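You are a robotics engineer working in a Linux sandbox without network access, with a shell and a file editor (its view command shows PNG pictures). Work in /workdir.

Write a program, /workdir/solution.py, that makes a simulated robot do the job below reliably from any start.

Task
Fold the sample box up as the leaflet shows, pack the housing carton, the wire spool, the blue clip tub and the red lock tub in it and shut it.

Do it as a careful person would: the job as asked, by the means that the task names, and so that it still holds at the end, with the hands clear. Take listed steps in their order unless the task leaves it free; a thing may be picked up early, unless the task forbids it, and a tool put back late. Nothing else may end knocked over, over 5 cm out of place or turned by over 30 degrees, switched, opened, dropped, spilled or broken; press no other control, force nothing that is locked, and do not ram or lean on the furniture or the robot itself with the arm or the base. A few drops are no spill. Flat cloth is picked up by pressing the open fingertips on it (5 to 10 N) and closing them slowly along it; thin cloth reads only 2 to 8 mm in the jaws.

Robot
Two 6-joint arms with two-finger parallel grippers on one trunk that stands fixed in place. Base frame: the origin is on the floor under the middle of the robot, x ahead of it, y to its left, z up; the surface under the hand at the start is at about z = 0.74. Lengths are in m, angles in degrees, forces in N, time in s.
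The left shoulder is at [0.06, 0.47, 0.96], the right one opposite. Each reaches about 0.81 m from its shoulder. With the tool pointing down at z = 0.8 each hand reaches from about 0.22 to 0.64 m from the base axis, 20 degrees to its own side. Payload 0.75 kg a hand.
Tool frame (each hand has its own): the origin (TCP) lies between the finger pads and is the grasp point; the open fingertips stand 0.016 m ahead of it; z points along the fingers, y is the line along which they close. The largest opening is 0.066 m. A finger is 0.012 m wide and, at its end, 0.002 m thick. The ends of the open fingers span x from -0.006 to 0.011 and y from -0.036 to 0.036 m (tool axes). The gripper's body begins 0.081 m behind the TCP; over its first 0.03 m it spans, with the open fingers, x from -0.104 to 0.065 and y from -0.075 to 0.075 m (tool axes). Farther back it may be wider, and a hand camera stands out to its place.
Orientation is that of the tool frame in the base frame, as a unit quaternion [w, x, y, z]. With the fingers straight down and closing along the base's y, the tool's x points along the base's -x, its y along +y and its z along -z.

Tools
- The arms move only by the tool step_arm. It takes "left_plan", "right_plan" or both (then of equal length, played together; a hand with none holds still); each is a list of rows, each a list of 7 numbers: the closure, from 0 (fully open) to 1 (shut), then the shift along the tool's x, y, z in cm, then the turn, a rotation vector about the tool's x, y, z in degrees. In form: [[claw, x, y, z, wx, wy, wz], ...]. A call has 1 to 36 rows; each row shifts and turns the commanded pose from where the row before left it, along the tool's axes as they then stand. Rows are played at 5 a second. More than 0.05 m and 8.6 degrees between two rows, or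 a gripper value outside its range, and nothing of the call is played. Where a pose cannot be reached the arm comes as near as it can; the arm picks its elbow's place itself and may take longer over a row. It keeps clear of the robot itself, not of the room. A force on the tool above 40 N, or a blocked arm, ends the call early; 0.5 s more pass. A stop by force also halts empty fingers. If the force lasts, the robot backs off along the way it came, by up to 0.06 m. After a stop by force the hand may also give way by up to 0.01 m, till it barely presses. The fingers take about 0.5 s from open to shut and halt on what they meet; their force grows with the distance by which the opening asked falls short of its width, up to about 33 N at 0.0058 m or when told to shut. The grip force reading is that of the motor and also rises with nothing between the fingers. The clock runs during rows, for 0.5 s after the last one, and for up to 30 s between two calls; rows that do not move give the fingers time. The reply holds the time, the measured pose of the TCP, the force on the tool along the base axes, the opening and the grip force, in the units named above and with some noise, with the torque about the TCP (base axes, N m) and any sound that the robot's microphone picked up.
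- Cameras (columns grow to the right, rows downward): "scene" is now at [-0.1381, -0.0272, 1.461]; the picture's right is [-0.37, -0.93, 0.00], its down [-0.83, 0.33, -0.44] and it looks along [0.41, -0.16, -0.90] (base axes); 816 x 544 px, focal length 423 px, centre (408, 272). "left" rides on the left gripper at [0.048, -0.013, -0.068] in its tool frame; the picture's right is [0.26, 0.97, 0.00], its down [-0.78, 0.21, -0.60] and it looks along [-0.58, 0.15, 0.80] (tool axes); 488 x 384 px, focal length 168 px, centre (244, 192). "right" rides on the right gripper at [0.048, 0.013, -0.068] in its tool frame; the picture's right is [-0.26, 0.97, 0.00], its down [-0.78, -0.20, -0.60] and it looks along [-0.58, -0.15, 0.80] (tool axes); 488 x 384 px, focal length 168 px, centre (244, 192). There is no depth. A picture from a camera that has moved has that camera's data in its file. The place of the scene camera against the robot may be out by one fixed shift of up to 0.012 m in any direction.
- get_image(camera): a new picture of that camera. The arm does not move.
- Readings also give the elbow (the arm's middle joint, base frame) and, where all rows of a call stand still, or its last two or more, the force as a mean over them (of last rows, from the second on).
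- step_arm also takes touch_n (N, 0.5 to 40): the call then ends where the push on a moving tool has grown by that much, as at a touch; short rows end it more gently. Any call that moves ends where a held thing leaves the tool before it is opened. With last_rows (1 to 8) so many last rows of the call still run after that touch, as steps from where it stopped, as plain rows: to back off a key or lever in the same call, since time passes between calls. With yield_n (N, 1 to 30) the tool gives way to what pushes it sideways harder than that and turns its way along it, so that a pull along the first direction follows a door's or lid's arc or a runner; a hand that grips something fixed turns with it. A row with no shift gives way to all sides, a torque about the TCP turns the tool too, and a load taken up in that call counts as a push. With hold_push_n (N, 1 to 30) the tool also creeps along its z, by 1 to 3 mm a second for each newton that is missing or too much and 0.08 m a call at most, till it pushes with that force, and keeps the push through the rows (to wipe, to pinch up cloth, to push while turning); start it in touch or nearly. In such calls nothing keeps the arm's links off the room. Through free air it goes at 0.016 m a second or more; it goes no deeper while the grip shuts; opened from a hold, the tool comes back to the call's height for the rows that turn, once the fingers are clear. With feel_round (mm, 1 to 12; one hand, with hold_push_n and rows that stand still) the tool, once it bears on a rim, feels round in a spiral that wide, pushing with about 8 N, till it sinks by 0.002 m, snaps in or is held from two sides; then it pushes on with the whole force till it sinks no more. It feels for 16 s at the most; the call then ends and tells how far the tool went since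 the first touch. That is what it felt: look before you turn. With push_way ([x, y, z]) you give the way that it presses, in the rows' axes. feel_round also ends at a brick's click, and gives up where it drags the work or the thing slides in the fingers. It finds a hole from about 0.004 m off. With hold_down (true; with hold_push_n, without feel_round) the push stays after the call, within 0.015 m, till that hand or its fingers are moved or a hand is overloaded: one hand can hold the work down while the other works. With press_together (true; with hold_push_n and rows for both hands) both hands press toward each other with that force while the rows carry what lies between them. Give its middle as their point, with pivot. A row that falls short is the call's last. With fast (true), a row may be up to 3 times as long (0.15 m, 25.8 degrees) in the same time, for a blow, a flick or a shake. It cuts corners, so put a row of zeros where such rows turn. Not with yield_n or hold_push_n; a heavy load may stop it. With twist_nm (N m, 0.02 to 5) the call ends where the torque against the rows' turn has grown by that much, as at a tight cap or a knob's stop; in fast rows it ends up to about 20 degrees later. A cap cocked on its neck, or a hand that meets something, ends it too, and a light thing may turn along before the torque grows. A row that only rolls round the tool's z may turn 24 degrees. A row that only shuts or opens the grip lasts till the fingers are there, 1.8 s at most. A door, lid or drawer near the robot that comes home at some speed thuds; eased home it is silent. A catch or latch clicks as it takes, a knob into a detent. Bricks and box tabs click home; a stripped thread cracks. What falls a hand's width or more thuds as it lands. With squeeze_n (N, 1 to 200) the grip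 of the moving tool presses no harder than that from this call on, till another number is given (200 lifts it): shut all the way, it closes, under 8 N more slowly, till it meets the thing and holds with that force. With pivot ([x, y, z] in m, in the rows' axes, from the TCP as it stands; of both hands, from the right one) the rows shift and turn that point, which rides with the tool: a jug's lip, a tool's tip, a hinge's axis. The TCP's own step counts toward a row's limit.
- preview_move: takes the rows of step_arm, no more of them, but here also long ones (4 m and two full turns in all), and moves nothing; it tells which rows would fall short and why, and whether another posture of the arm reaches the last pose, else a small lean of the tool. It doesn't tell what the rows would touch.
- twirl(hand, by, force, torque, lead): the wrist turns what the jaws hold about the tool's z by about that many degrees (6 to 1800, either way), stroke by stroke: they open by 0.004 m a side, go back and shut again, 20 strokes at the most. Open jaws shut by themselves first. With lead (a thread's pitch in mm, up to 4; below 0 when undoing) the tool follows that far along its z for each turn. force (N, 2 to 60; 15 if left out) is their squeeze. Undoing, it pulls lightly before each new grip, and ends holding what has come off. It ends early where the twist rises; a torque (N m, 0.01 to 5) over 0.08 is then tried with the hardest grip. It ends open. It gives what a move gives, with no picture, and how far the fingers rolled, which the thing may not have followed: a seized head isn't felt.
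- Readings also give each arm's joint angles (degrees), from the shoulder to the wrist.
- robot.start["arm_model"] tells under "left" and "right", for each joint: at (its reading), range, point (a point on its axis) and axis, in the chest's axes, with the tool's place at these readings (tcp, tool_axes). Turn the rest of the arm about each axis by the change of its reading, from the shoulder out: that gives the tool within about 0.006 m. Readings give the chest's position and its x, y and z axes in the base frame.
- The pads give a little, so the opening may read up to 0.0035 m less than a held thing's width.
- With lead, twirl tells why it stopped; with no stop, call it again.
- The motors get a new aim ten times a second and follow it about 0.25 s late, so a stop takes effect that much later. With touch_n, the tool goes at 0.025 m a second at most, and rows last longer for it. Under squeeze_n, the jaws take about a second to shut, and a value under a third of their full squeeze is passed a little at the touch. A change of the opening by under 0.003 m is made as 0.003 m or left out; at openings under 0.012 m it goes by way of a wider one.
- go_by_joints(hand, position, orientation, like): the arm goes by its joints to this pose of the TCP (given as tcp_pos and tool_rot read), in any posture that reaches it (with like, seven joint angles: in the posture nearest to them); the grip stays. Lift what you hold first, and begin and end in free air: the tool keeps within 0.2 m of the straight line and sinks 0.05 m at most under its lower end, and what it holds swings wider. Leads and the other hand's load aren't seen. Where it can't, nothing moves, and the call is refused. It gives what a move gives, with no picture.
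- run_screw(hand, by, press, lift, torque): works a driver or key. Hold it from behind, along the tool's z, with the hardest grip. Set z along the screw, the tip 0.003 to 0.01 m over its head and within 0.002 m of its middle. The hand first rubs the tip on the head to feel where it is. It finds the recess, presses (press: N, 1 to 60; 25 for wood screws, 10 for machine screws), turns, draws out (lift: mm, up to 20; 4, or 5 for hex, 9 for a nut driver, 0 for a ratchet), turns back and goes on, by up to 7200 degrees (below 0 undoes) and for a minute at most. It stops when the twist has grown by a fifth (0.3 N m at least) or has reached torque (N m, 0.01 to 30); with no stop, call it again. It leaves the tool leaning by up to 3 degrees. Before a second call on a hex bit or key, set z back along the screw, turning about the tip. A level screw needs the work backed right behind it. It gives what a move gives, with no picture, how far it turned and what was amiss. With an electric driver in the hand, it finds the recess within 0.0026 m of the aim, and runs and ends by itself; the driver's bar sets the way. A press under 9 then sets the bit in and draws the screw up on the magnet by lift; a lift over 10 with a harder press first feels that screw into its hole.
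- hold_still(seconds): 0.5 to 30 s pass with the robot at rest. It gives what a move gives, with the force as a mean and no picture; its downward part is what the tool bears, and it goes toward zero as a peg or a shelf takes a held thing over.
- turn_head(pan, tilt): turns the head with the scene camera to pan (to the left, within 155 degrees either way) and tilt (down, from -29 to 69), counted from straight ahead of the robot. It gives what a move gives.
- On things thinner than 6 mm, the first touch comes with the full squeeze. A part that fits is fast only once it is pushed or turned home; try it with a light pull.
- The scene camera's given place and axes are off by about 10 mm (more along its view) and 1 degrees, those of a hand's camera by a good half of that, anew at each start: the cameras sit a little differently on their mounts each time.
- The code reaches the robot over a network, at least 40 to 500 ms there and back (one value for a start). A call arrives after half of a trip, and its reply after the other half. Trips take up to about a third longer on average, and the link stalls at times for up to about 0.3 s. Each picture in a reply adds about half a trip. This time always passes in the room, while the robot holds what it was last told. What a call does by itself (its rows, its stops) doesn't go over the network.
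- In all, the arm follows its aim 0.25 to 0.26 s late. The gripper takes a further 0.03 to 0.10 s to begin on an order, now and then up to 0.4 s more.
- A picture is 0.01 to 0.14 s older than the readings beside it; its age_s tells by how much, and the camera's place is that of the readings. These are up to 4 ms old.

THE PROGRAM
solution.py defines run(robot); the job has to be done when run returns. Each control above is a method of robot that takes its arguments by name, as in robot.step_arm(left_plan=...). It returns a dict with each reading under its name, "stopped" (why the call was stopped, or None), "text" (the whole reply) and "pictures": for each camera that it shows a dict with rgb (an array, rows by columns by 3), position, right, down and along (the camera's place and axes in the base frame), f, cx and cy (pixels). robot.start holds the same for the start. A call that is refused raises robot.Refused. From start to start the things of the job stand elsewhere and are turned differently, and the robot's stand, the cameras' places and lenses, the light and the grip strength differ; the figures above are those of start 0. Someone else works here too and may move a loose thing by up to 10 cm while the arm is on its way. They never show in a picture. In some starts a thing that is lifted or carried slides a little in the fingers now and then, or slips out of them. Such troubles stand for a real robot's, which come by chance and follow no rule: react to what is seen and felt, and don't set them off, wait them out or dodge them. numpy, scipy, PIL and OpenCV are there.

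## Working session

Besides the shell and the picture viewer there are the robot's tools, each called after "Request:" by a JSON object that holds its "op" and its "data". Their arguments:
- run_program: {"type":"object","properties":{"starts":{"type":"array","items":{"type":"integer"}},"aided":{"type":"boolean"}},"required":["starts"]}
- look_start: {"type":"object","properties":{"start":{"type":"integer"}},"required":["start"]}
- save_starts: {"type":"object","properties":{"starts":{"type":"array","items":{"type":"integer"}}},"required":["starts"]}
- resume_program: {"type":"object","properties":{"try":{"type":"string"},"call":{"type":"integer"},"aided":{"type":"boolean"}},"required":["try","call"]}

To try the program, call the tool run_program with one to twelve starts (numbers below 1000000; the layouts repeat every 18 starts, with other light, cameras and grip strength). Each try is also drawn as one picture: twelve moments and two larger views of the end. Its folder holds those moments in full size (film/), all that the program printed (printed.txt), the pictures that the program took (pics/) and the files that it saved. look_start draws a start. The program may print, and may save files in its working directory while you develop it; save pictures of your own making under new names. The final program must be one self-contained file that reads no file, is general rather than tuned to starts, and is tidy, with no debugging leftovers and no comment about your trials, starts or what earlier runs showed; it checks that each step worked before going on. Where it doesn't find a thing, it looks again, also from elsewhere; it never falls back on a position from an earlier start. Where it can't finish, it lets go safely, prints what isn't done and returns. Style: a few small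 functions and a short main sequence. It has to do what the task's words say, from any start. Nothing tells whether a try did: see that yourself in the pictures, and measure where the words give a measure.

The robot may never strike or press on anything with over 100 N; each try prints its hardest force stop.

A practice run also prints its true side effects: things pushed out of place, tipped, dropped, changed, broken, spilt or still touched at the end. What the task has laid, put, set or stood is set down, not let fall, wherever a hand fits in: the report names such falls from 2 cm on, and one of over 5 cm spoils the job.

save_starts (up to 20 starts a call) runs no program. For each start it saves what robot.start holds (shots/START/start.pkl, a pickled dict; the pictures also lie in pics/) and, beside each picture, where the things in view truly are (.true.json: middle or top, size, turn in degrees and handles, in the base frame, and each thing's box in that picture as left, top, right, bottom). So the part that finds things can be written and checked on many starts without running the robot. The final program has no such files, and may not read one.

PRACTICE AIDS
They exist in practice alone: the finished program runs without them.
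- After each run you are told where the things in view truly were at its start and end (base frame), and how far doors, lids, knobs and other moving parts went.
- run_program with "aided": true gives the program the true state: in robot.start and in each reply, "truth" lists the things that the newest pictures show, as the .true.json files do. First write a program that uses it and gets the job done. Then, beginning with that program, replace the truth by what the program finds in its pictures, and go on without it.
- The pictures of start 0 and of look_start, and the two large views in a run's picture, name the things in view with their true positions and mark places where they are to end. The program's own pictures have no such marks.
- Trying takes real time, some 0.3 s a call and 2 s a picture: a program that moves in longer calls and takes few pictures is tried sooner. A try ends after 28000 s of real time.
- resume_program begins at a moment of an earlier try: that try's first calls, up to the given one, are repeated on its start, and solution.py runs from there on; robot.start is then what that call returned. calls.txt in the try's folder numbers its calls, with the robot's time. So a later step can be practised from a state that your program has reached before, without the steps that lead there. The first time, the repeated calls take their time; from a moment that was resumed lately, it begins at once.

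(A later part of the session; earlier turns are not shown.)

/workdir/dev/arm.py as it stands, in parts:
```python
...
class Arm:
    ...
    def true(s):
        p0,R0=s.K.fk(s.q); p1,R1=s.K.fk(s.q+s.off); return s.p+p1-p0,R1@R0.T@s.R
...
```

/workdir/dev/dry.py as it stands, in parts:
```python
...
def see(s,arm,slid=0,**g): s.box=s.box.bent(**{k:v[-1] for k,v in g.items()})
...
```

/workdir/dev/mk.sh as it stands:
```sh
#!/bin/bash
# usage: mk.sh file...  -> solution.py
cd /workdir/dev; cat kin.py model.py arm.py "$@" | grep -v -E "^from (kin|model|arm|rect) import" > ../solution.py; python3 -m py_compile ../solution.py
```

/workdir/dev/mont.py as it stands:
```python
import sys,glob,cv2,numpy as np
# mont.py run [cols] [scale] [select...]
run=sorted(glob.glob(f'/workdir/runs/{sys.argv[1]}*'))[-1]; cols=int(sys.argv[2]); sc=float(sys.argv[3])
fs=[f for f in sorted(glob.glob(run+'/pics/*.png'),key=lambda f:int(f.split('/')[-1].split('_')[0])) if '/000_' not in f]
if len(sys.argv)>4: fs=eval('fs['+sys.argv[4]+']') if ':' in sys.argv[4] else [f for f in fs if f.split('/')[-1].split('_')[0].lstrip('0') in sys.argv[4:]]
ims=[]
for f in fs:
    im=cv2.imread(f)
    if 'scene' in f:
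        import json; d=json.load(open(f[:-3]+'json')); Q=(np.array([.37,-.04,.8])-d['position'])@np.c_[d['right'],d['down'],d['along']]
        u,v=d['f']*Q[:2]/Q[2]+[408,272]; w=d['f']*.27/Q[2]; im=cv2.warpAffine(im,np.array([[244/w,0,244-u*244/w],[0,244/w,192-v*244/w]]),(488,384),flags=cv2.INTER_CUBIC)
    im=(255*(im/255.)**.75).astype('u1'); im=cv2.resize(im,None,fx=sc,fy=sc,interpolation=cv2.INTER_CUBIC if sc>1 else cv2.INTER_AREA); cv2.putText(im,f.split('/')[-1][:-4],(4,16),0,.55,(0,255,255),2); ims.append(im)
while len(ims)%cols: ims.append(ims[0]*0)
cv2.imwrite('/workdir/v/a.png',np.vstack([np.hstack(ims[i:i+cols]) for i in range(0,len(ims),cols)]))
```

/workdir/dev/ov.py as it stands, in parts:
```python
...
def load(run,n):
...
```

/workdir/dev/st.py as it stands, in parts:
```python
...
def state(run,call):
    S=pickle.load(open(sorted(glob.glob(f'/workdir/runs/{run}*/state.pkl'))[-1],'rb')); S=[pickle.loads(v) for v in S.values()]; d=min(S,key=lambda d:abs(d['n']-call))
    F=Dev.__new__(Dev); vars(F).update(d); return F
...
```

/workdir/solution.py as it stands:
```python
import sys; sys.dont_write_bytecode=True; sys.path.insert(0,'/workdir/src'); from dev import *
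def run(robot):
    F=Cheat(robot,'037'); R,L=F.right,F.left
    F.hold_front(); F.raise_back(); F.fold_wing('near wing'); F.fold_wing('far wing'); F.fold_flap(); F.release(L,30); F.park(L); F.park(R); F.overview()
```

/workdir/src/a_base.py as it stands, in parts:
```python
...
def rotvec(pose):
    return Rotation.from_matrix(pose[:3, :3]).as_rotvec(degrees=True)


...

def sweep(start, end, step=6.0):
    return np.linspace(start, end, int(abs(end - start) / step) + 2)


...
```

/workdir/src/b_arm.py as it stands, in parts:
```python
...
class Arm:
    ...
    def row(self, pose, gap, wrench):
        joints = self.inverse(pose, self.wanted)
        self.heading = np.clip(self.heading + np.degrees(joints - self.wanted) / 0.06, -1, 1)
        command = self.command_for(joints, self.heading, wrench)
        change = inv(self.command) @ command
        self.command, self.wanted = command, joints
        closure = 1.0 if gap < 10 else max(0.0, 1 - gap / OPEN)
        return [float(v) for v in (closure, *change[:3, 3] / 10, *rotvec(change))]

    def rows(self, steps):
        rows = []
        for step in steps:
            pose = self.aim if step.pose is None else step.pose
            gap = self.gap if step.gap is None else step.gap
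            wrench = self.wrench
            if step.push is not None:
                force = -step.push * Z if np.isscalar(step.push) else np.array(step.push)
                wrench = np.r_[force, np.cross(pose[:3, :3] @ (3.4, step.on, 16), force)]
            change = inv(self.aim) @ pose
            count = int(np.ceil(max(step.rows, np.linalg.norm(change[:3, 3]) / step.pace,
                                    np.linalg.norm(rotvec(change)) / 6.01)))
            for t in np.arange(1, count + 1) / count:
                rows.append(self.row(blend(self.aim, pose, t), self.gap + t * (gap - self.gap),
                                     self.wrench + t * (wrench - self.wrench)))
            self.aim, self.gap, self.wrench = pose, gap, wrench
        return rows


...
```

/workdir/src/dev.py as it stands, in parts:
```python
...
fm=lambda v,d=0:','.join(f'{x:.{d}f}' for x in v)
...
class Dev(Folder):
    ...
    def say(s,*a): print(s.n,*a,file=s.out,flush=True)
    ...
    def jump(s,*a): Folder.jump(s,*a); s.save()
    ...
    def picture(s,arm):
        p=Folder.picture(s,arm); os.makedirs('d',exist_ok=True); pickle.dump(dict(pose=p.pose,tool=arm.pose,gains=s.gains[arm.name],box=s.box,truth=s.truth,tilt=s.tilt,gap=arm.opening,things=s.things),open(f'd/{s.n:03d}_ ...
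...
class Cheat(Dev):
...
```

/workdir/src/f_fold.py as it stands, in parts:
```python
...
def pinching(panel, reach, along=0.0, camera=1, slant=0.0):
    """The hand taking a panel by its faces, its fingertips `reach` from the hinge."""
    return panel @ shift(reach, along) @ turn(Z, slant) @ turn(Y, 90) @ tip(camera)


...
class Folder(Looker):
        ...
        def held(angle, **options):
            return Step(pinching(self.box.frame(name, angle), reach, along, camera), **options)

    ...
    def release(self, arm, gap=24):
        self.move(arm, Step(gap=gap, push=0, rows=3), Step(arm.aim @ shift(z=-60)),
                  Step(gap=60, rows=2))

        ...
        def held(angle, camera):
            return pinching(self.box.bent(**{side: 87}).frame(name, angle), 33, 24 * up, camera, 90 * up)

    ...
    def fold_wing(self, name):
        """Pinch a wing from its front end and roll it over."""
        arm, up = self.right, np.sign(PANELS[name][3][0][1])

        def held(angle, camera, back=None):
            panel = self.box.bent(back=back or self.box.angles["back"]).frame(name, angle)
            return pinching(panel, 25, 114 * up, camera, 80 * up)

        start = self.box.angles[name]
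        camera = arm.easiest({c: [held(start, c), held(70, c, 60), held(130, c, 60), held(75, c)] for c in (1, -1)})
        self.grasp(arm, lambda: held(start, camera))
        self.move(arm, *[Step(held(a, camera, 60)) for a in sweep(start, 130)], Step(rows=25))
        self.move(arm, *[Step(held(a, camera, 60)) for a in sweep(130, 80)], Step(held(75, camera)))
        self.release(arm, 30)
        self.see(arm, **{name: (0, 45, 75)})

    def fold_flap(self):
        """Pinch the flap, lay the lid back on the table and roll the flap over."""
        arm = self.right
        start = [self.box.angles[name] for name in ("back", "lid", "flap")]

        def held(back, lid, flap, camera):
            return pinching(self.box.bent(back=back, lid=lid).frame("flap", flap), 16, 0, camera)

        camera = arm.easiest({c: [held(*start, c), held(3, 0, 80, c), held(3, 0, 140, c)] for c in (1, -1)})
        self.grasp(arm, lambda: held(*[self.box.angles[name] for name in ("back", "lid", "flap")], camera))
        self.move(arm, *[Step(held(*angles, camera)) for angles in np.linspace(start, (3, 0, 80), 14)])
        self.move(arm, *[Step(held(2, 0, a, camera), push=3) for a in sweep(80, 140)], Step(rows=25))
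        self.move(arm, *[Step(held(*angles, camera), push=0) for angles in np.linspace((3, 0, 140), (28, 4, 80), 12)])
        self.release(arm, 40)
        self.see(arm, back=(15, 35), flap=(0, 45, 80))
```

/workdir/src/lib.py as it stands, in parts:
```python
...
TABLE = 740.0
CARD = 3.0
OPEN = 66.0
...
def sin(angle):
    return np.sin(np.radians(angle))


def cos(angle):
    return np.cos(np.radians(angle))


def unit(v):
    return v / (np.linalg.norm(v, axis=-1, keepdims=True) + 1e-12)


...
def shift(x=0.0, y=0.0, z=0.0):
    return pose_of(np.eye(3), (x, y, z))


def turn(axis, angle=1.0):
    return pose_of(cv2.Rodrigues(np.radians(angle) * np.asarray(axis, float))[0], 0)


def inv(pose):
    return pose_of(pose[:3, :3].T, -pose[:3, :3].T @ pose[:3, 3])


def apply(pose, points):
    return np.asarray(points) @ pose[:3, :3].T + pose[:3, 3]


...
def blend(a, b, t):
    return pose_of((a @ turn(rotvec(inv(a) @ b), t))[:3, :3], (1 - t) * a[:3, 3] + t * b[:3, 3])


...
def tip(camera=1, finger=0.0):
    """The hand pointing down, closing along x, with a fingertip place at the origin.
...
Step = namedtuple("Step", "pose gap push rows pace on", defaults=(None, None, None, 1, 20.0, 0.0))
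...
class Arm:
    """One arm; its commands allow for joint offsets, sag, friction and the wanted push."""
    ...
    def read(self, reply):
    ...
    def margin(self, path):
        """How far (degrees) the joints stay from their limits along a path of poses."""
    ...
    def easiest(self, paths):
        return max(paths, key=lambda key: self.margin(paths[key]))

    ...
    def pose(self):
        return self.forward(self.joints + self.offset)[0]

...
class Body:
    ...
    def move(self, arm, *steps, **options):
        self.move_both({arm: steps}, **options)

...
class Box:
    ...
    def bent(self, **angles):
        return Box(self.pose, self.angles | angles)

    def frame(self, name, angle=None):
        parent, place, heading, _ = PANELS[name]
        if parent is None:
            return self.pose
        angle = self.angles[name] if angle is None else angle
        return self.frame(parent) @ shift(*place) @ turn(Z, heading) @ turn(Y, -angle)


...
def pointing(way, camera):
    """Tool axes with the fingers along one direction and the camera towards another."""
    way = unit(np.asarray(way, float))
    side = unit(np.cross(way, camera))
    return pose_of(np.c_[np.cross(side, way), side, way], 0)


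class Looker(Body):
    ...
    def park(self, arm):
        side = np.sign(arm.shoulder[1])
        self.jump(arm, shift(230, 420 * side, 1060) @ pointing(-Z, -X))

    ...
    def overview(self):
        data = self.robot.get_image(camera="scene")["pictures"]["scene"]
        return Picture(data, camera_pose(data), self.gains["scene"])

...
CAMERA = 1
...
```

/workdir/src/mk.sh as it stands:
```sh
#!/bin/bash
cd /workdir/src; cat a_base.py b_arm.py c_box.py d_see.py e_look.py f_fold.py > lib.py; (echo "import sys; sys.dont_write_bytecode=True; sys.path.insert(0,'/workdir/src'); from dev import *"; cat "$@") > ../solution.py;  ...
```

View /workdir/runs/039_start17/film.png

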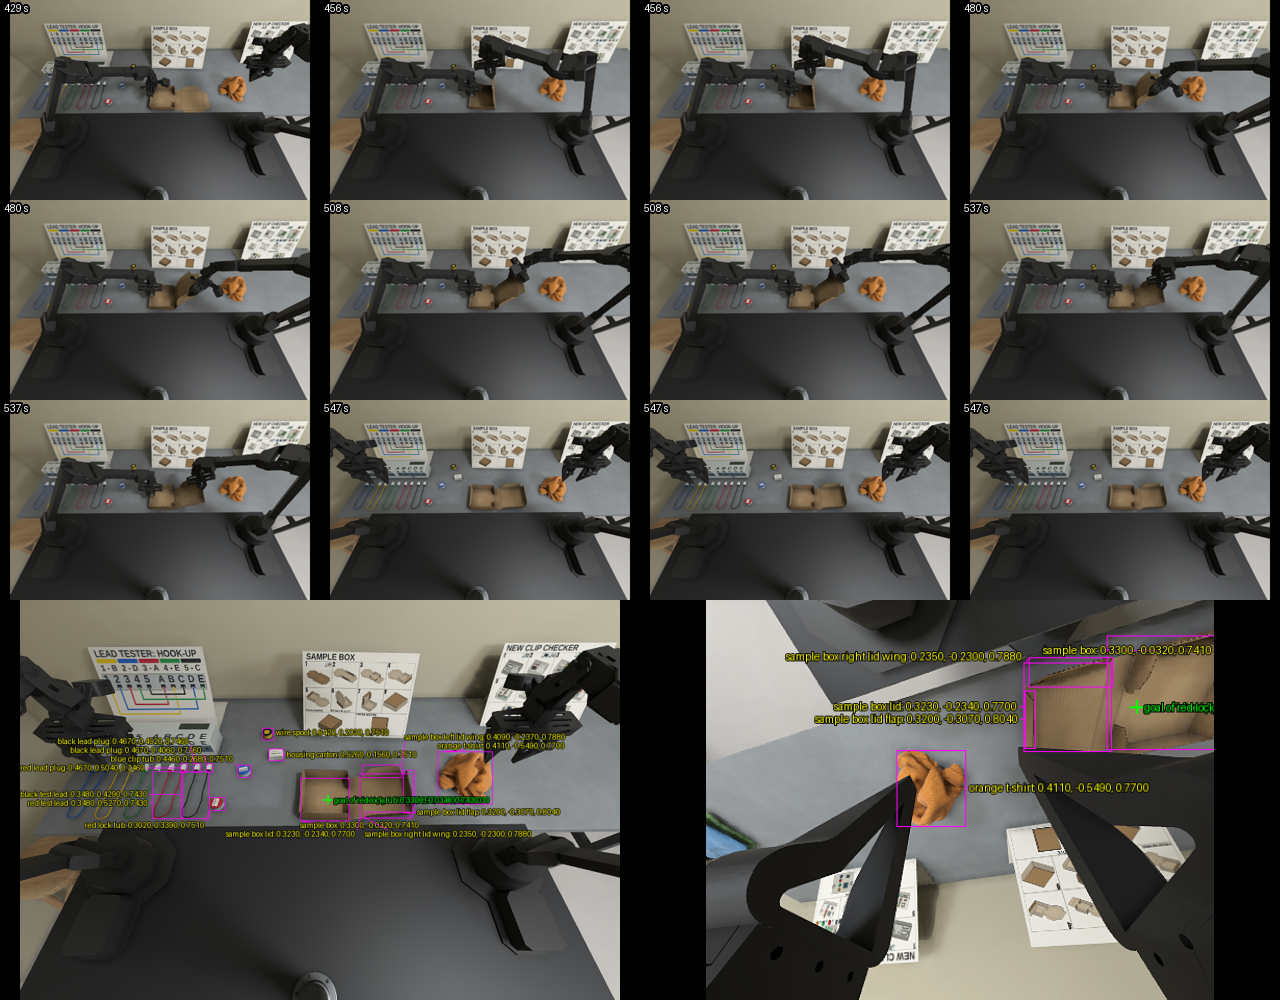

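```bash
cd /workdir; cat dev/dry.py dev/fake.py dev/st.py
```

```text
# dry run of a resumed experiment: dry.py START RUN CALL
import sys,pickle,glob,os,runpy
sys.argv,a=sys.argv[:2],sys.argv
from fake import *
import dev
F=Fake(int(a[1])); S=pickle.load(open(sorted(glob.glob(f'/workdir/runs/{a[2]}*/state.pkl'))[-1],'rb')); S={t:pickle.loads(v) for t,v in S.items()}; t=min(S,key=lambda t:abs(S[t]['n']-int(a[3])))
print('state at call',S[t]['n']); F.start=F.start|S[t]['reply']|{'pictures':F.start['pictures']}; F.r=dict(F.start); b=S[t]['truth'].pose
F.r['truth']=F.start['truth']=[dict(name='sample box',centre=b[:3,3]/1e3,yaw=lib.rotvec(b)[2]-180,tilt=0)]
def see(s,arm,slid=0,**g): s.box=s.box.bent(**{k:v[-1] for k,v in g.items()})
dev.Dev.see=see; dev.Dev.cheat=lambda s,*a:None
os.chdir('/tmp/f'); runpy.run_path('/workdir/solution.py')['run'](F); print('ok',round(F.t),'s',F.near)
for h,Q in F.Q.items():
    if Q: print(h,np.min(Q,0).round(),np.max(Q,0).round())
import sys,pickle,json,numpy as np,runpy,os
sys.path.insert(0,'/workdir/dev'); sys.path.insert(0,'/workdir/src'); sys.dont_write_bytecode=True
from kin import *
import lib
HB=[((-104,-75,-150),(65,75,-81)),((-8,-20,-81),(16,20,16)),((-40,-40,-240),(40,40,-150))]
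def grid(a,b): return np.stack(np.meshgrid(*[np.linspace(u,v,9) for u,v in zip(a,b)]),-1).reshape(-1,3)
HP=np.r_[grid(*HB[0]),grid(*HB[1]),grid(*HB[2])]; NB=729
def box_d(p,a,b):
    e=np.maximum(a-p,p-b); return (np.linalg.norm(np.maximum(e,0),axis=1)+np.minimum(e.max(1),0)).min()
class Fake:
    """kinematics only; pictures are flat renderings of the program's own idea of the box"""
    class Refused(Exception): pass
    def __init__(s,n):
        s.start=pickle.load(open(f'/workdir/shots/{n}/start.pkl','rb')); d=json.load(open(f'/workdir/shots/{n}/pics/000_scene.true.json')); s.start['truth']=d if isinstance(d,list) else d['things']
        s.r=dict(s.start); s.K={h:Kin(s.start['arm_model'][h]) for h in ('left','right')}; s.t=0; s.near={}; s.Q={h:[] for h in s.K}
        s.mount={h:lib.inv(s.tool(h))@lib.camera_pose(s.start['pictures'][h]) for h in s.K}
    def tool(s,h): return lib.pose_of(qmat(s.r[h+'_tool_rot']),1e3*np.array(s.r[h+'_tcp_pos']))
    def put(s,h,p,R,like=None):
        q,e=s.K[h].ik(p,R,np.radians(like or s.r[h+'_joint angles'])[J6]); s.Q[h].append(np.degrees(q))
        s.r.update({h+'_tcp_pos':list(p),h+'_tool_rot':quat(R),h+'_joint angles':list(np.degrees(np.insert(q,2,0)))})
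    def check(s):
        f=sys._getframe(1)
        while f.f_code.co_name in('move','move_both','jump','f','step_arm','go_by_joints'): f=f.f_back
        T={h:s.tool(h) for h in s.K}; d={}
        for a,b in(('left','right'),('right','left')):
            p=lib.apply(T[a],HP); q=lib.apply(lib.inv(T[b]),p)
            d['hands']=min(d.get('hands',1e9),*[box_d(q,*B) for B in HB]); d['plat']=min(d.get('plat',1e9),box_d(p,(-500,-900,0),(170,900,830))); d['table']=min(d.get('table',1e9),p[:NB,2].min()-740)
        if os.environ.get('V') and d['plat']<-30: print(d,[(T[h][:3,3].round(),T[h][:3,2].round(2)) for h in T])
        for k,v in d.items():
            if v<(25 if k=='hands' else 12): key=(f.f_code.co_name,f.f_back.f_lineno,k); s.near[key]=min(s.near.get(key,1e9),round(v))
    def go_by_joints(s,hand,position,orientation,like=None): s.put(hand,np.array(position),qmat(orientation),like); s.t+=2; s.check(); return dict(s.r)
    def step_arm(s,left_plan=None,right_plan=None,**k):
        for i in range(len(left_plan or right_plan)):
            s.check()
            for h,row in [(h,pl[i]) for h,pl in (('left',left_plan),('right',right_plan)) if pl]:
                assert np.linalg.norm(row[1:4])<=5 and np.linalg.norm(row[4:])<=8.6 and 0<=row[0]<=1,row
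                R=qmat(s.r[h+'_tool_rot']); s.put(h,s.r[h+'_tcp_pos']+R@row[1:4]/100,R@rv(np.radians(row[4:]))); s.r[h+'_opening']=.066*(1-row[0]) if row[0]<1 else .045
        s.t+=len(left_plan or right_plan)*.2+.8; return dict(s.r)
    def get_image(s,camera):
        d=dict(s.start['pictures'][camera])
        if camera!='scene':
            C=s.tool(camera)@s.mount[camera]; d.update(position=C[:3,3]/1e3,right=C[:3,0],down=C[:3,1],along=C[:3,2])
            b=[x for x in s.r['truth'] if x['name']=='sample box'][0]; B=lib.Box(lib.lying(b['centre'][0]*1e3,b['centre'][1]*1e3,b['yaw']+180))
            v,u=np.mgrid[:384,:488]; ray=np.c_[(u.ravel()+.5-d['cx'])/d['f'],(v.ravel()+.5-d['cy'])/d['f'],np.ones(u.size)]
            m=B.covers(C[:3,3],lib.apply(C,ray*900)).any(0).reshape(384,488); d['rgb']=np.where(m[...,None],[140,113,82],[105,105,105]).astype('u1')
        return dict(pictures={camera:d},truth=s.r['truth'])
    def turn_head(s,**k): return dict(s.r)
    def hold_still(s,**k): return dict(s.r)
if __name__=='__main__':
    os.makedirs('/tmp/f',exist_ok=True); os.chdir('/tmp/f'); F=Fake(int(sys.argv[1]) if len(sys.argv)>1 else 17); runpy.run_path('/workdir/solution.py')['run'](F)
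    print('ok',round(F.t),'s',F.near)
    for h,Q in F.Q.items():
        if Q: print(h,np.min(Q,0).round(),np.max(Q,0).round())
import sys,pickle,glob
sys.path.insert(0,'/workdir/src'); sys.dont_write_bytecode=True
from dev import *
def state(run,call):
    S=pickle.load(open(sorted(glob.glob(f'/workdir/runs/{run}*/state.pkl'))[-1],'rb')); S=[pickle.loads(v) for v in S.values()]; d=min(S,key=lambda d:abs(d['n']-call))
    F=Dev.__new__(Dev); vars(F).update(d); return F
def q(arm,path):
    j=None
    for p in path:
        try: j=arm.inverse(p,j); print(np.degrees(j).round())
        except Trouble as e: print(e)
```

```bash
cd /workdir/dev; cat > t_items.py <<'EOF'
from st import *
import json
F=state('039',219)
for n in range(18):
    d=json.load(open(f'/workdir/shots/{n}/pics/000_scene.true.json')); d=d if isinstance(d,list) else d['things']
    T={x['name']:x for x in d}; out=[]
    for k in ('housing carton','wire spool','blue clip tub','red lock tub'):
        if k not in T: out.append('-- not in view'); continue
        c=np.array(T[k]['centre'])*1e3; best=[]
        for a in (F.left,F.right):
            o=unit((c-a.shoulder)*(1,1,0))
            for lean in range(0,70,5):
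                if a.margin([shift(c[0],c[1],z)@pointing(o*sin(lean)-Z*cos(lean),-o) for z in (760,830)])>3: best.append(f'{a.name[0]}{lean}'); break
        out.append(f"{c[0]:.0f},{c[1]:.0f} {'/'.join(best)}".ljust(18))
    print(n,fm(np.array(T['sample box']['centre'][:2])*1e3).ljust(9),*out)
EOF
python3 t_items.py; cat maps.py | head -30
```

```text
0 339,-216  286,46 l0/r0       492,62 l5/r30      525,-127 r0        368,114 l0/r25    
1 337,-103  460,242 l0         278,184 l0/r35     364,157 l0/r35     591,126 l15       
2 500,-327  476,84 l0/r35      470,-47 l25/r0     369,44 l0/r5       601,-91 r25       
3 350,-116  304,216 l0         548,74 l15         396,130 l0/r35     436,231 l0        
4 421,-126  322,191 l0/r45     370,294 l0         543,116 l5         508,218 l0        
5 419,-222  499,229 l0         310,235 l0         288,85 l0/r5       376,114 l0/r25    
6 395,-155  492,177 l0         499,44 l10/r30     578,235 l0         326,135 l0/r25    
7 517,-185  325,-167 l35/r0    434,85 l0/r25      531,151 l0         447,165 l0        
8 437,-83   415,233 l0         502,177 l0         628,251 l5         579,124 l10       
9 444,-294  302,57 l0/r0       538,-26 l35/r20    299,180 l0/r35     502,110 l0        
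10 303,-68   568,179 l0         273,174 l0/r30     471,86 l0/r35      412,159 l0/r50    
11 380,-273  543,160 l0         308,141 l0/r25     362,2 l0/r0        276,-46 l0/r0     
12 366,-6    530,300 l0         487,207 l0         384,230 l0         291,220 l0        
13 341,-224  438,169 l0         418,62 l0/r15      501,67 l5/r35      292,160 l0/r25    
14 377,-211  513,103 l0         378,39 l0/r5       432,174 l0         276,58 l0/r0      
15 397,-85   427,200 l0         561,115 l10        521,298 l0         502,197 l0        
16 439,-238  324,112 l0/r15     447,15 l5/r10      585,-27 l55/r35    618,85 l30        
17 405,-88   526,156 l0         642,203 l15        338,178 l0/r40     302,339 l0        
import sys,pickle,json,numpy as np,cv2
sys.path.insert(0,'/workdir/src'); sys.dont_write_bytecode=True
from lib import *
ims=[]
for n in range(18):
    S=pickle.load(open(f'/workdir/shots/{n}/start.pkl','rb')); d=S['pictures']['scene']; P=Picture(d,camera_pose(d),colour_gains(d))
    im,v=P.top_view(P.rgb,TABLE,3); im=(255*(np.clip(im*v[...,None],0,255)/255)**.8).astype('u1')[::-1,::-1,::-1].copy()
    px=lambda x,y:(int((AREA[3]-y)/3),int((AREA[1]-x)/3))
    T=json.load(open(f'/workdir/shots/{n}/pics/000_scene.true.json')); T=T if isinstance(T,list) else T['things']
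    for t in T:
        if not t['name'].startswith('sample') and 'centre' in t: cv2.circle(im,px(t['centre'][0]*1e3,t['centre'][1]*1e3),8,(255,0,255),1)
    B=Box(lying(370,-30,0))
    for f,(*_,o) in zip(B.frames(),PANELS.values()):
        cv2.polylines(im,[np.array([px(*p[:2]) for p in apply(f,[(u,v,0) for u,v in o])])],True,(0,255,0),1)
    cv2.putText(im,str(n),(4,20),0,.7,(0,255,255),2); ims.append(im)
ims+= [ims[0]*0]*2
cv2.imwrite('/workdir/v/a.png',np.vstack([np.hstack(ims[i:i+4]) for i in range(0,20,4)]))
```

```bash
cd /workdir; cat > src/e12.py <<'EOF'
def holding(place, yaw, lean):
    return place @ shift(z=7) @ turn(Z, yaw) @ turn(X, lean) @ tip(-1)
def pack(F, name, slot):
    t=F.things[name]; c=np.array(t['centre'])*1e3+[1,-5,0]; item=shift(c[0],c[1],TABLE)@turn(Z,t['yaw']); arm=F.left
    yaws=(90,270) if 'carton' in name else range(0,360,30)
    for lean in (0,15,25,35):
        y=arm.easiest({y:[shift(z=z)@holding(item,y,lean) for z in (0,70)] for y in yaws})
        if arm.margin([shift(z=z)@holding(item,y,lean) for z in (0,70)])>8: break
    g=holding(item,y,lean); goal=F.box.pose@shift(*slot,CARD/2)
    y=arm.easiest({y:[shift(z=70)@g,shift(z=60)@holding(goal,y,lean)] for y in (0,90,180,270)}); h=holding(goal,y,lean)
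    F.say(name,t['size'],lean,y)
    F.jump(arm,shift(z=70)@g); F.move(arm,Step(gap=OPEN),Step(g,pace=12),Step(gap=0,rows=4)); w=arm.opening
    F.move(arm,Step(shift(z=62)@g),Step(shift(z=59)@h),Step(h,pace=10),Step(rows=2),Step(gap=w+12,rows=3),Step(shift(z=70)@h))
def beside(F,wall,x,z,lean,gap,finger,camera):
    return F.box.frame(wall,0)@shift(x,0,z)@turn(Y,lean)@tip(camera,finger*gap/2)
def shut(F):
    left,right=F.left,F.right
    def under(back,lid,reach,lean,camera):
        depth=3.5+(154.4-reach)*np.tan(np.radians(max(0,102-lean-back-lid)))
        x,_,z=apply(inv(F.box.frame('back',0))@F.box.bent(back=back,lid=lid).frame('lid'),(reach,0,-depth))
        return beside(F,'back',x,z,lean,0,0,camera)
    b,l=F.box.angles['back'],F.box.angles['lid']
    way=[(b-5,l,140,45),(50,l,135,42),(88,0,125,35),(91,20,105,30),(91,60,100,25),(91,72,100,25),(91,82,100,25),(91,92,100,25)]
    camera=right.easiest({c:[under(*w,c) for w in way] for c in (1,-1)})
    def go(i,**k): return [Step(under(*w,camera),0,**k) for w in np.linspace(way[i],way[i+1],8)[1:]]
    horn=beside(F,'front',-5.5,48.5,36,11,1,CAMERA)
    F.jump(left,shift(z=50)@horn); F.move(left,Step(gap=11),Step(horn,pace=10),Step(push=13,rows=3))
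    out=-F.box.pose[:3,1]*45
    F.jump(right,shift(*out)@shift(z=60)@under(*way[0],camera)); F.move(right,Step(shift(*out)@under(*way[0],camera),0,pace=12),Step(under(*way[0],camera),pace=10))
    for i in range(6):
        F.move(right,*go(i))
        if i>=3: F.picture(left)
    F.move(left,Step(push=0,rows=2),Step(beside(F,'front',25,75,36,11,1,CAMERA),pace=8))
    F.move(right,*go(6),Step(push=6,rows=3)); F.picture(left)
    F.move(right,Step(push=0),Step(shift(z=15)@right.aim,pace=3),Step(shift(z=90)@right.aim),Step(rows=15)); F.picture(left)
def run(robot):
    F=Cheat(robot,'039'); R,L=F.right,F.left; F.see(L); F.overview()
    for name,slot in [('housing carton',(36,-33)),('wire spool',(36,29)),('blue clip tub',(-36,-33)),('red lock tub',(-36,29))]: pack(F,name,slot)
    F.see(L); shut(F); F.park(L); F.park(R); F.overview()
EOF
src/mk.sh e12.py; cd dev; python3 dry.py 17 039 219; cat /tmp/f/out.txt | grep -v ' e '
```

```text
state at call 218
218 resumed at 546.4 546.4
220 housing carton [0.054, 0.038, 0.022] 0 0Traceback (most recent call last):
  File "/workdir/dev/dry.py", line 11, in <module>
    os.chdir('/tmp/f'); runpy.run_path('/workdir/solution.py')['run'](F); print('ok',round(F.t),'s',F.near)
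                        ~~~~~~~~~~~~~~~~~~~~~~~~~~~~~~~~~~~~~~~~~~~~~^^^
  File "/workdir/solution.py", line 39, in run
    for name,slot in [('housing carton',(36,-33)),('wire spool',(36,29)),('blue clip tub',(-36,-33)),('red lock tub',(-36,29))]: pack(F,name,slot)
                                                                                                                                 ~~~~^^^^^^^^^^^^^
  File "/workdir/solution.py", line 14, in pack
    F.move(arm,Step(shift(z=62)@g),Step(shift(z=59)@h),Step(h,pace=10),Step(rows=2),Step(gap=w+12,rows=3),Step(shift(z=70)@h))
    ~~~~~~^^^^^^^^^^^^^^^^^^^^^^^^^^^^^^^^^^^^^^^^^^^^^^^^^^^^^^^^^^^^^^^^^^^^^^^^^^^^^^^^^^^^^^^^^^^^^^^^^^^^^^^^^^^^^^^^^^^^
  File "/workdir/src/lib.py", line 246, in move
    self.move_both({arm: steps}, **options)
    ~~~~~~~~~~~~~~^^^^^^^^^^^^^^^^^^^^^^^^^
  File "/workdir/src/dev.py", line 32, in move_both
    try: Folder.move_both(s,plans,**k); s.save()
         ~~~~~~~~~~~~~~~~^^^^^^^^^^^^^
  File "/workdir/src/lib.py", line 249, in move_both
    plans = {arm: arm.rows(steps) for arm, steps in plans.items()}
                  ~~~~~~~~^^^^^^^
  File "/workdir/src/lib.py", line 217, in rows
    rows.append(self.row(blend(self.aim, pose, t), self.gap + t * (gap - self.gap),
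                ~~~~~~~~^^^^^^^^^^^^^^^^^^^^^^^^^^^^^^^^^^^^^^^^^^^^^^^^^^^^^^^^^^^
                         self.wrench + t * (wrench - self.wrench)))
                         ^^^^^^^^^^^^^^^^^^^^^^^^^^^^^^^^^^^^^^^^^
  File "/workdir/src/lib.py", line 196, in row
    joints = self.inverse(pose, self.wanted)
  File "/workdir/src/lib.py", line 166, in inverse
    raise Trouble(f"the {self.name} hand cannot reach {pose[:3, 3].round()}")
lib.Trouble: the left hand cannot reach [389. -36. 825.]
```

```bash
cd /workdir; python3 - <<'EOF'
s=open('src/e12.py').read()
s=s.replace("y=arm.easiest({y:[shift(z=70)@g,shift(z=60)@holding(goal,y,lean)] for y in (0,90,180,270)})","y=arm.easiest({y:[shift(z=60)@blend(g,holding(goal,y,lean),t) for t in np.linspace(0,1,6)]+[holding(goal,y,lean)] for y in (0,90,180,270)})")
open('src/e12.py','w').write(s)
EOF
src/mk.sh e12.py; cd dev; python3 dry.py 17 039 219 2>&1 | tail -5; cat /tmp/f/out.txt | grep -v ' e '
```

```text
  File "/workdir/src/lib.py", line 196, in row
    joints = self.inverse(pose, self.wanted)
  File "/workdir/src/lib.py", line 166, in inverse
    raise Trouble(f"the {self.name} hand cannot reach {pose[:3, 3].round()}")
lib.Trouble: the left hand cannot reach [389. -36. 825.]
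218 resumed at 546.4 546.4
220 housing carton [0.054, 0.038, 0.022] 0 0
```

```bash
cd /workdir; python3 - <<'EOF'
s=open('src/e12.py').read()
a=s.index("    for lean in (0,15"); b=s.index("    F.say(name")
s=s[:a]+"""    goal=F.box.pose@shift(*slot,CARD/2)
    for lean in (0,15,25,35):
        P={(y,v):[holding(item,y,lean)]+[shift(z=60)@blend(holding(item,y,lean),holding(goal,v,lean),t) for t in np.linspace(0,1,4)]+[holding(goal,v,lean)] for y in yaws for v in (0,90,180,270)}
        y=arm.easiest(P)
        if arm.margin(P[y])>8: break
    g,*_,h=P[y]
"""+s[b:]
open('src/e12.py','w').write(s)
EOF
src/mk.sh e12.py; cd dev; time python3 dry.py 17 039 219 2>&1 | tail -5; cat /tmp/f/out.txt | grep -v ' e '
```

```text
                ~~~~~~~~~~~~~~^^^^^
  File "/workdir/dev/fake.py", line 36, in step_arm
    assert np.linalg.norm(row[1:4])<=5 and np.linalg.norm(row[4:])<=8.6 and 0<=row[0]<=1,row
           ^^^^^^^^^^^^^^^^^^^^^^^^^^^^^^^^^^^^^^^^^^^^^^^^^^^^^^^^^^^^^^^^^^^^^^^^^^^^^
AssertionError: [0.13636363636363635, -1.919112315420864, 0.565993326104342, -4.737571040272303, -1.804362046536703, -2.3441291798297605, 0.11972422271280354]
218 resumed at 546.4 546.4
220 housing carton [0.054, 0.038, 0.022] 15 (90, 180)
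real	0m0.955s
user	0m1.416s
sys	0m0.096s
```

```bash
cd /workdir/dev; python3 dry.py 17 039 219 2>&1 | grep -B1 -A1 solution.py | cut -c1-200; cat /tmp/f/out.txt; python3 - <<'EOF'
from st import *
F=state('039',219); print(np.degrees(F.left.limits).round())
EOF
```

```text
  File "/workdir/dev/dry.py", line 11, in <module>
    os.chdir('/tmp/f'); runpy.run_path('/workdir/solution.py')['run'](F); print('ok',round(F.t),'s',F.near)
                        ~~~~~~~~~~~~~~~~~~~~~~~~~~~~~~~~~~~~~~~~~~~~~^^^
  File "/workdir/solution.py", line 40, in run
    for name,slot in [('housing carton',(36,-33)),('wire spool',(36,29)),('blue clip tub',(-36,-33)),('red lock tub',(-36,29))]: pack(F,name,slot)
                                                                                                                                 ~~~~^^^^^^^^^^^^^
  File "/workdir/solution.py", line 15, in pack
    F.move(arm,Step(shift(z=62)@g),Step(shift(z=59)@h),Step(h,pace=10),Step(rows=2),Step(gap=w+12,rows=3),Step(shift(z=70)@h))
218 resumed at 546.4 546.4
220 housing carton [0.054, 0.038, 0.022] 15 (90, 180)
222 pack l 191,189,8 e 1,-1,2 g45/0 F9 fs=89 ns=89 ffe=90 fbe=84 nfe=90 nbe=85 front=89 top=89 inner=90 back=18 lid=-7 flap=83 fw=75 nw=72 @=330,-32,-2
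223 pack l 191,189,8 e 154,227,-71 r -0,-0,8 g45/0 F9 
[[-175.  175.]
 [-104.   70.]
 [   2.  178.]
 [-175.  175.]
 [-105.  126.]
 [-175.  175.]]
```

```bash
cd /workdir/dev; cat > /tmp/dbg.py <<'EOF'
import sys; sys.argv=['dry.py','17','039','219']; sys.path.insert(0,'/workdir/dev'); sys.path.insert(0,'/workdir/src')
import lib,numpy as np,runpy
o=lib.Arm.row
def row(s,pose,gap,w):
    r=o(s,pose,gap,w); print(pose[:3,3].round(),np.degrees(s.wanted).round(1),np.round(r,1)); return r
lib.Arm.row=row
runpy.run_path('dry.py')
EOF
python3 /tmp/dbg.py 2>/dev/null | tail -12
```

```text
[366. -70. 786.] [ 57.5  59.4  46.6   8.3  63.6 -35.5] [ 1.   0.2  0.   1.   0.  -0.   0. ]
[366. -70. 776.] [ 57.5  60.3  46.7   8.4  62.5 -35.7] [ 1.   0.2  0.   1.   0.  -0.   0. ]
[366. -70. 766.] [ 57.5  61.3  46.8   8.5  61.6 -35.8] [ 1.   0.2  0.   1.   0.  -0.   0. ]
[366. -70. 766.] [ 57.5  61.3  46.8   8.5  61.6 -35.8] [ 1. -0.  0. -0. -0. -0.  0.]
[366. -70. 766.] [ 57.5  61.3  46.8   8.5  61.6 -35.8] [ 1. -0.  0. -0. -0. -0.  0.]
[366. -70. 766.] [ 57.5  61.3  46.8   8.5  61.6 -35.8] [ 0.7 -0.   0.  -0.  -0.  -0.   0. ]
[366. -70. 766.] [ 57.5  61.3  46.8   8.5  61.6 -35.8] [ 0.4 -0.  -0.  -0.  -0.  -0.   0. ]
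[366. -70. 766.] [ 57.5  61.3  46.8   8.5  61.6 -35.8] [ 0.1 -0.   0.   0.   0.   0.  -0. ]
[366. -70. 784.] [ 57.5  59.6  46.6   8.3  63.4 -35.5] [ 0.1 -1.9  0.6 -4.7 -1.8 -2.3  0.1]
[366. -70. 801.] [ 57.5  58.1  46.1   8.1  65.3 -35.1] [ 0.1 -0.4 -0.  -1.7 -0.   0.  -0. ]
[366. -70. 819.] [ 57.5  56.8  45.3   8.   67.4 -34.8] [ 0.1 -0.4 -0.  -1.7 -0.   0.  -0. ]
[366. -70. 836.] [ 57.5  55.7  44.1   7.8  69.7 -34.4] [ 0.1 -0.4 -0.  -1.7 -0.   0.  -0. ]
```

```bash
cd /workdir; python3 - <<'EOF'
s=open('src/b_arm.py').read()
s=s.replace("""        change = inv(self.command) @ command
        self.command, self.wanted = command, joints
""","""        change = inv(self.command) @ command
        change = blend(np.eye(4), change, 1 / max(1, strides(change, 48, 8.4)))
        self.command, self.wanted = self.command @ change, joints
""")
s=s.replace("""            change = inv(self.aim) @ pose
            count = int(np.ceil(max(step.rows, np.linalg.norm(change[:3, 3]) / step.pace,
                                    np.linalg.norm(rotvec(change)) / 6.01)))
""","""            count = int(np.ceil(max(step.rows, strides(inv(self.aim) @ pose, step.pace, 6.01))))
""")
open('src/b_arm.py','w').write(s)
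s=open('src/a_base.py').read()
s=s.replace("def sweep(","""def strides(change, length, angle):
    \"\"\"How many steps of at most this length and angle a change of pose takes.\"\"\"
    return max(np.linalg.norm(change[:3, 3]) / length, np.linalg.norm(rotvec(change)) / angle)


def sweep(""")
open('src/a_base.py','w').write(s)
EOF
src/mk.sh e12.py; cd dev; time python3 dry.py 17 039 219 2>&1 | tail -5; cat /tmp/f/out.txt | grep -v ' e '
```

```text
state at call 218
ok 94 s {('shut', 41, 'hands'): 16}
left [ 16. -35.  43.  -2.  26. -60.] [ 64.  61. 137.  57.  95. 154.]
right [ -8. -36.  90.   4.  32. -76.] [ 53.  35. 140.  87.  93.  42.]
218 resumed at 546.4 546.4
220 housing carton [0.054, 0.038, 0.022] 15 (90, 180)
223 wire spool [0.044, 0.044, 0.022] 25 (150, 180)
227 blue clip tub [0.044, 0.044, 0.022] 15 (120, 180)
231 red lock tub [0.044, 0.044, 0.022] 0 (240, 0)
real	0m6.263s
user	0m8.446s
sys	0m0.264s
```

Request:
{"op": "resume_program", "data": {"try": "039_start17", "call": 219, "aided": true}}

```text
start 17: the program crashed; ended at 632 s after 25 calls; force stops 1, the hardest at 40 N; side effects: sample box roll is still touched; sample box lid is still touched; picture: runs/040_start17/film.png
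truly, at the start (base frame, m): sample box middle [0.405, -0.088, 0.741], turned -167.0 degrees; housing carton middle [0.526, 0.156, 0.751], turned 96.0 degrees; sample box inside top [0.406, -0.09, 0.743], turned -167.0 degrees; wire spool middle [0.642, 0.203, 0.751], turned 96.0 degrees; blue clip tub middle [0.338, 0.178, 0.751], turned 103.0 degrees; red lock tub middle [0.302, 0.339, 0.751], turned -3.0 degrees; sample box right side middle [0.298, -0.113, 0.741], turned to 0.0 degrees (shut 90.0, open 0.0); sample box front wall middle [0.381, 0.014, 0.741], turned to -0.0 degrees (shut 90.0, open 0.0); sample box right front ear middle [0.274, -0.009, 0.741], turned to -0.0 degrees (shut 90.0, open 0.0); sample box wall top middle [0.375, 0.041, 0.741], turned to -0.0 degrees (shut 90.0, open 0.0); sample box inner wall middle [0.369, 0.066, 0.741], turned to 0.0 degrees (shut 90.0, open 0.0); sample box back wall middle [0.43, -0.19, 0.741], turned to -0.0 degrees (shut 90.0, open 0.0); sample box right back ear middle [0.323, -0.215, 0.741], turned to 0.0 degrees (shut 90.0, open 0.0); sample box left side middle [0.513, -0.063, 0.741], turned to 0.0 degrees (shut 90.0, open 0.0); sample box left front ear middle [0.488, 0.042, 0.741], turned to -0.0 degrees (shut 90.0, open 0.0); black lead plug middle [0.467, 0.406, 0.746], turned -90.0 degrees
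truly, at the end (base frame, m): sample box middle [0.331, -0.03, 0.752], turned 178.0 degrees; housing carton middle [0.364, -0.064, 0.768], turned 88.0 degrees; sample box inside top [0.331, -0.032, 0.753], turned 178.0 degrees; wire spool middle [0.367, -0.004, 0.761], turned 27.0 degrees; blue clip tub middle [0.294, -0.064, 0.769], turned 87.0 degrees; red lock tub middle [0.297, 0.009, 0.759], turned 56.0 degrees; sample box wall top middle [0.334, 0.053, 0.788], turned to 89.5 degrees (shut 90.0, open 0.0); sample box lid middle [0.331, -0.046, 0.858], turned to 42.0 degrees (shut 90.0, open 0.0); sample box front wall middle [0.334, 0.053, 0.765], turned to 89.9 degrees (shut 90.0, open 0.0); sample box inner wall middle [0.334, 0.046, 0.766], turned to 89.7 degrees (shut 90.0, open 0.0); sample box lid flap middle [0.333, 0.026, 0.894], turned to 83.3 degrees (shut 90.0, open 0.0); sample box right lid wing middle [0.243, -0.03, 0.847], turned to 72.2 degrees (shut 90.0, open 0.0); sample box left side middle [0.418, -0.03, 0.775], turned to 89.2 degrees (shut 90.0, open 0.0); sample box back wall middle [0.328, -0.108, 0.785], turned to 90.7 degrees (shut 90.0, open 0.0); sample box right side middle [0.244, -0.025, 0.775], turned to 89.2 degrees (shut 90.0, open 0.0); sample box right back ear middle [0.268, -0.102, 0.785], turned to 92.7 degrees (shut 90.0, open 0.0)
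truly, parts that move: sample box right side turns from 90 (shut) to 0 (open) degrees: 0 at the start, 0 to 89.3 on the way, 89.2 at the end; sample box front wall turns from 90 (shut) to 0 (open) degrees: -0 at the start, -0 to 90.4 on the way, 89.9 at the end; sample box right front ear turns from 90 (shut) to 0 (open) degrees: -0 at the start, -0 to -0 on the way, -0 at the end; sample box wall top turns from 90 (shut) to 0 (open) degrees: -0 at the start, -0 to 90.7 on the way, 89.5 at the end; sample box inner wall turns from 90 (shut) to 0 (open) degrees: 0 at the start, 0 to 90 on the way, 89.7 at the end; sample box back wall turns from 90 (shut) to 0 (open) degrees: -0 at the start, -1.6 to 90.7 on the way, 90.7 at the end; sample box right back ear turns from 90 (shut) to 0 (open) degrees: 0 at the start, 0 to 92.7 on the way, 92.7 at the end; sample box left side turns from 90 (shut) to 0 (open) degrees: 0 at the start, 0 to 89.3 on the way, 89.2 at the end
Traceback (most recent call last):
  File "solution.py", line 41, in run
    F.see(L); shut(F); F.park(L); F.park(R); F.overview()
              ~~~~^^^
  File "solution.py", line 33, in shut
    F.move(right,*go(i))
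    ~~~~~~^^^^^^^^^^^^^^
  File "/workdir/src/lib.py", line 250, in move
    self.move_both({arm: steps}, **options)
    ~~~~~~~~~~~~~~^^^^^^^^^^^^^^^^^^^^^^^^^
  File "/workdir/src/dev.py", line 32, in move_both
    try: Folder.move_both(s,plans,**k); s.save()
         ~~~~~~~~~~~~~~~~^^^^^^^^^^^^^
  File "/workdir/src/lib.py", line 264, in move_both
    raise Trouble(self.reply["stopped"] or "a hand fell short")
lib.Trouble: stopped in row 7 (right hand): the force on the tool passed its limit at 40 N (the readings are from after the stop); the commanded pose is now the measured one
```

```bash
cd /workdir; cat runs/040*/out.txt; python3 dev/mont.py 040 4 .8
```

```text
218 resumed at 546.4 546.7
220 housing carton [0.054, 0.038, 0.022] 15 (90, 180)
222 pack l 190,190,3 e -1,1,-2 g36/31 F7 fs=89 ns=89 ffe=90 fbe=84 nfe=90 nbe=85 front=89 top=89 inner=90 back=18 lid=-7 flap=83 fw=75 nw=72 @=330,-32,-2
223 pack l 35,-38,77 e -2,-0,-2 g48/0 F7 
223 wire spool [0.044, 0.044, 0.022] 25 (150, 180)
225 pack l 306,241,7 e 1,0,1 g42/33 F10 
227 pack l 35,22,77 e -2,-2,-2 g54/0 F7 
227 blue clip tub [0.044, 0.044, 0.022] 15 (90, 180)
229 pack l 105,300,5 e -2,1,-1 g42/34 F7 
231 pack l -36,-39,77 e -1,-1,-2 g54/0 F7 
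231 red lock tub [0.044, 0.044, 0.022] 0 (300, 0)
233 pack l -41,366,5 e -1,1,-0 g42/32 F10 
234 pack l -36,24,77 e -1,0,-2 g54/0 F8 
237 shut l 0,69,51 e -1,3,-1 g9/0 F20 @=330,-32,-2(0, 1)
239 shut r 2,-274,3 e 1,-0,1 g0/26 F10 @=330,-32,-2(2, 1)
240 shut r 1,-222,121 e -0,0,0 g0/25 F8 back=46 lid=-3
241 shut r 2,-98,172 e 0,-2,1 g0/26 F11 back=80 lid=8 @=330,-32,-2(2, 2)
242 shut r 2,-54,147 e 1,-1,0 g0/25 F14 back=90 lid=18 @=330,-31,-2(2, 2)
243 shut r 4,-5,132 e 0,0,0 g0/26 F10 lid=42 @=331,-30,-2(10, 7) stopped in row 7 (right hand): the force on the tool passed its limit 
```

```bash
cd /workdir; ls runs/040*/film; python3 - <<'EOF'
import cv2,glob,numpy as np
fs=sorted(glob.glob('/workdir/runs/040*/film/*.png')); print([cv2.imread(f).shape for f in fs][-3:])
EOF
cd dev; python3 - <<'EOF'
from st import *
for c in (241,242):
    F=state('040',c); print(np.degrees(F.right.joints).round(),F.reply['right_contact_force'],F.reply['left_contact_force'])
EOF
```

```text
00_429s.png
01_456s.png
02_480s.png
03_480s.png
04_508s.png
05_537s.png
06_547s.png
07_547s.png
08_579s.png
09_579s.png
10_611s.png
11_632s.png
[(400, 640, 3), (400, 640, 3), (400, 640, 3)]
[ 38.   6. 117.  45.  40.  11.] [-7.2, -7.8, 0.5] [0.0, -2.3, 21.2]
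[ 45.  14. 108.  36.  39.  24.] [-8.5, -10.6, 1.4] [-1.0, -0.3, 21.0]
```

View /workdir/runs/040_start17/film.png

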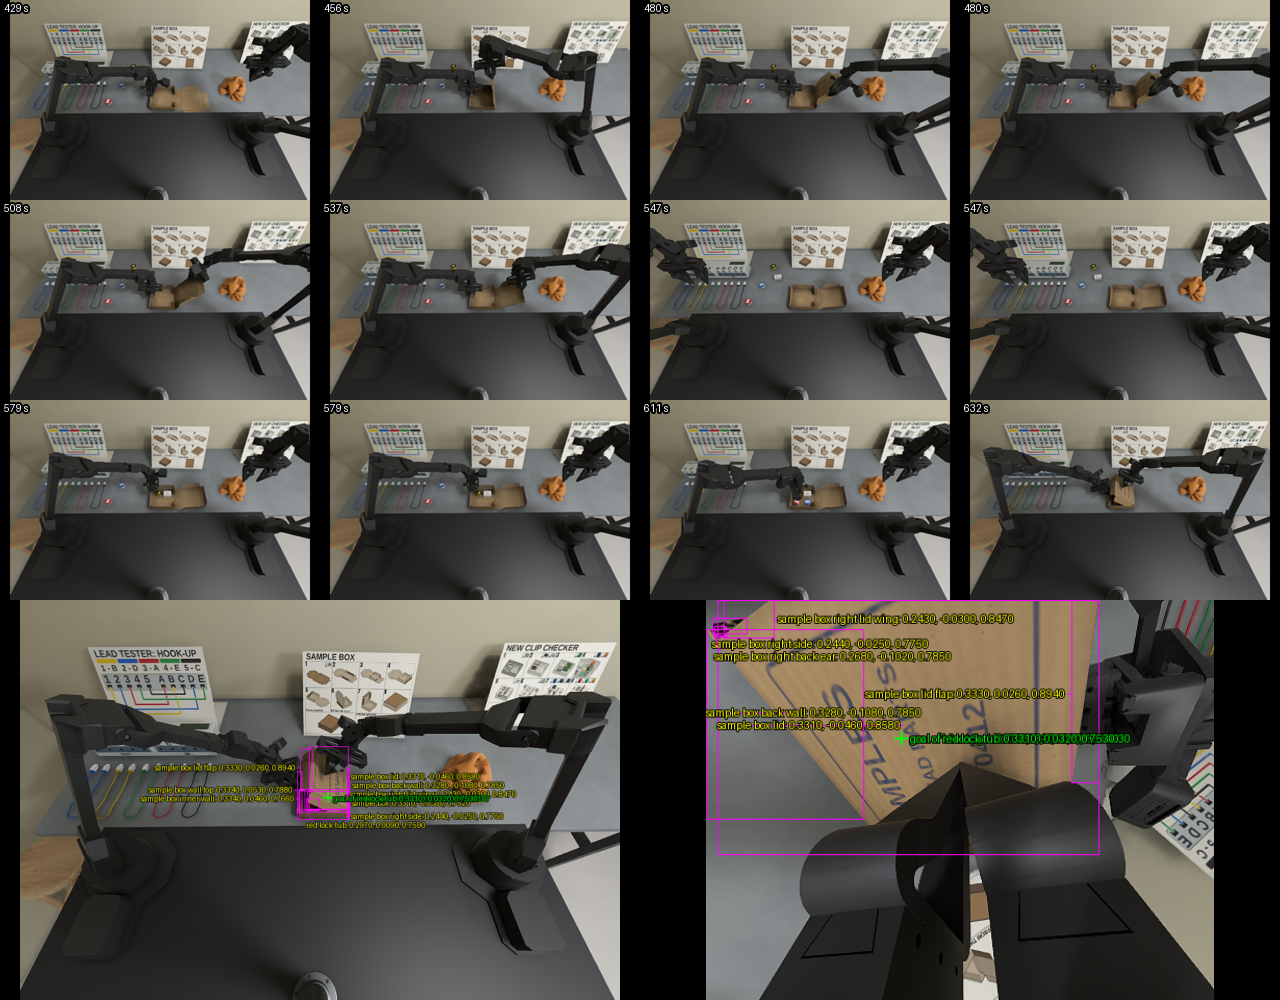

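```bash
cd /workdir; python3 - <<'EOF'
s=open('src/f_fold.py').read()
s=s.replace("return pinching(panel, 25, 114 * up, camera, 80 * up)","return pinching(panel, 31, 121 * up, camera, 74 * up)")
s=s.replace("held(130, c, 60), held(75, c)]","held(157, c, 60), held(90, c)]").replace("sweep(start, 130)], Step(rows=25))\n        self.move(arm, *[Step(held(a, camera, 60)) for a in sweep(130, 80)], Step(held(75, camera)))","sweep(start, 157)], Step(rows=25))\n        self.move(arm, *[Step(held(a, camera, 60)) for a in sweep(157, 95)], Step(held(90, camera)))").replace("{name: (0, 45, 75)}","{name: (0, 45, 90)}")
s=s.replace("held(3, 0, 140, c)","held(3, 0, 125, c)").replace("sweep(80, 140)","sweep(80, 125)").replace("np.linspace((3, 0, 140), (28, 4, 80), 12)","np.linspace((3, 0, 125), (28, 4, 72), 12)")
open('src/f_fold.py','w').write(s)
s=open('src/e12.py').read()
s=s[:s.index('def run')]
open('src/p1.py','w').write(s)
open('src/e13.py','w').write("""def run(robot):
    F=Cheat(robot,'039'); R,L=F.right,F.left
    F.fold_wing('near wing'); F.fold_wing('far wing'); F.fold_flap(); F.release(L,30); F.park(R)
""")
EOF
src/mk.sh e13.py; cd dev; python3 dry.py 17 039 187 2>&1 | tail -5
```

```text
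  File "/workdir/src/lib.py", line 241, in jump
    joints = arm.inverse(pose)
  File "/workdir/src/lib.py", line 171, in inverse
    raise Trouble(f"the {self.name} hand cannot reach {pose[:3, 3].round()}")
lib.Trouble: the right hand cannot reach [ 169. -367.  741.]
```

```bash
cd /workdir; sed -i "s/    F.fold_wing('near wing')/    F.see(R); F.fold_wing('near wing')/" src/e13.py; src/mk.sh e13.py; cd dev; python3 dry.py 17 039 186 2>&1 | tail -5; sed -n 184,189p ../runs/039*/calls.txt
```

```text
  File "/workdir/src/lib.py", line 201, in row
    joints = self.inverse(pose, self.wanted)
  File "/workdir/src/lib.py", line 171, in inverse
    raise Trouble(f"the {self.name} hand cannot reach {pose[:3, 3].round()}")
lib.Trouble: the right hand cannot reach [ 204. -204.  900.]
184 456.2 s step_arm
185 459.3 s step_arm
186 462.1 s step_arm
187 462.3 s get_image
188 464.1 s go_by_joints
189 465.0 s step_arm
```

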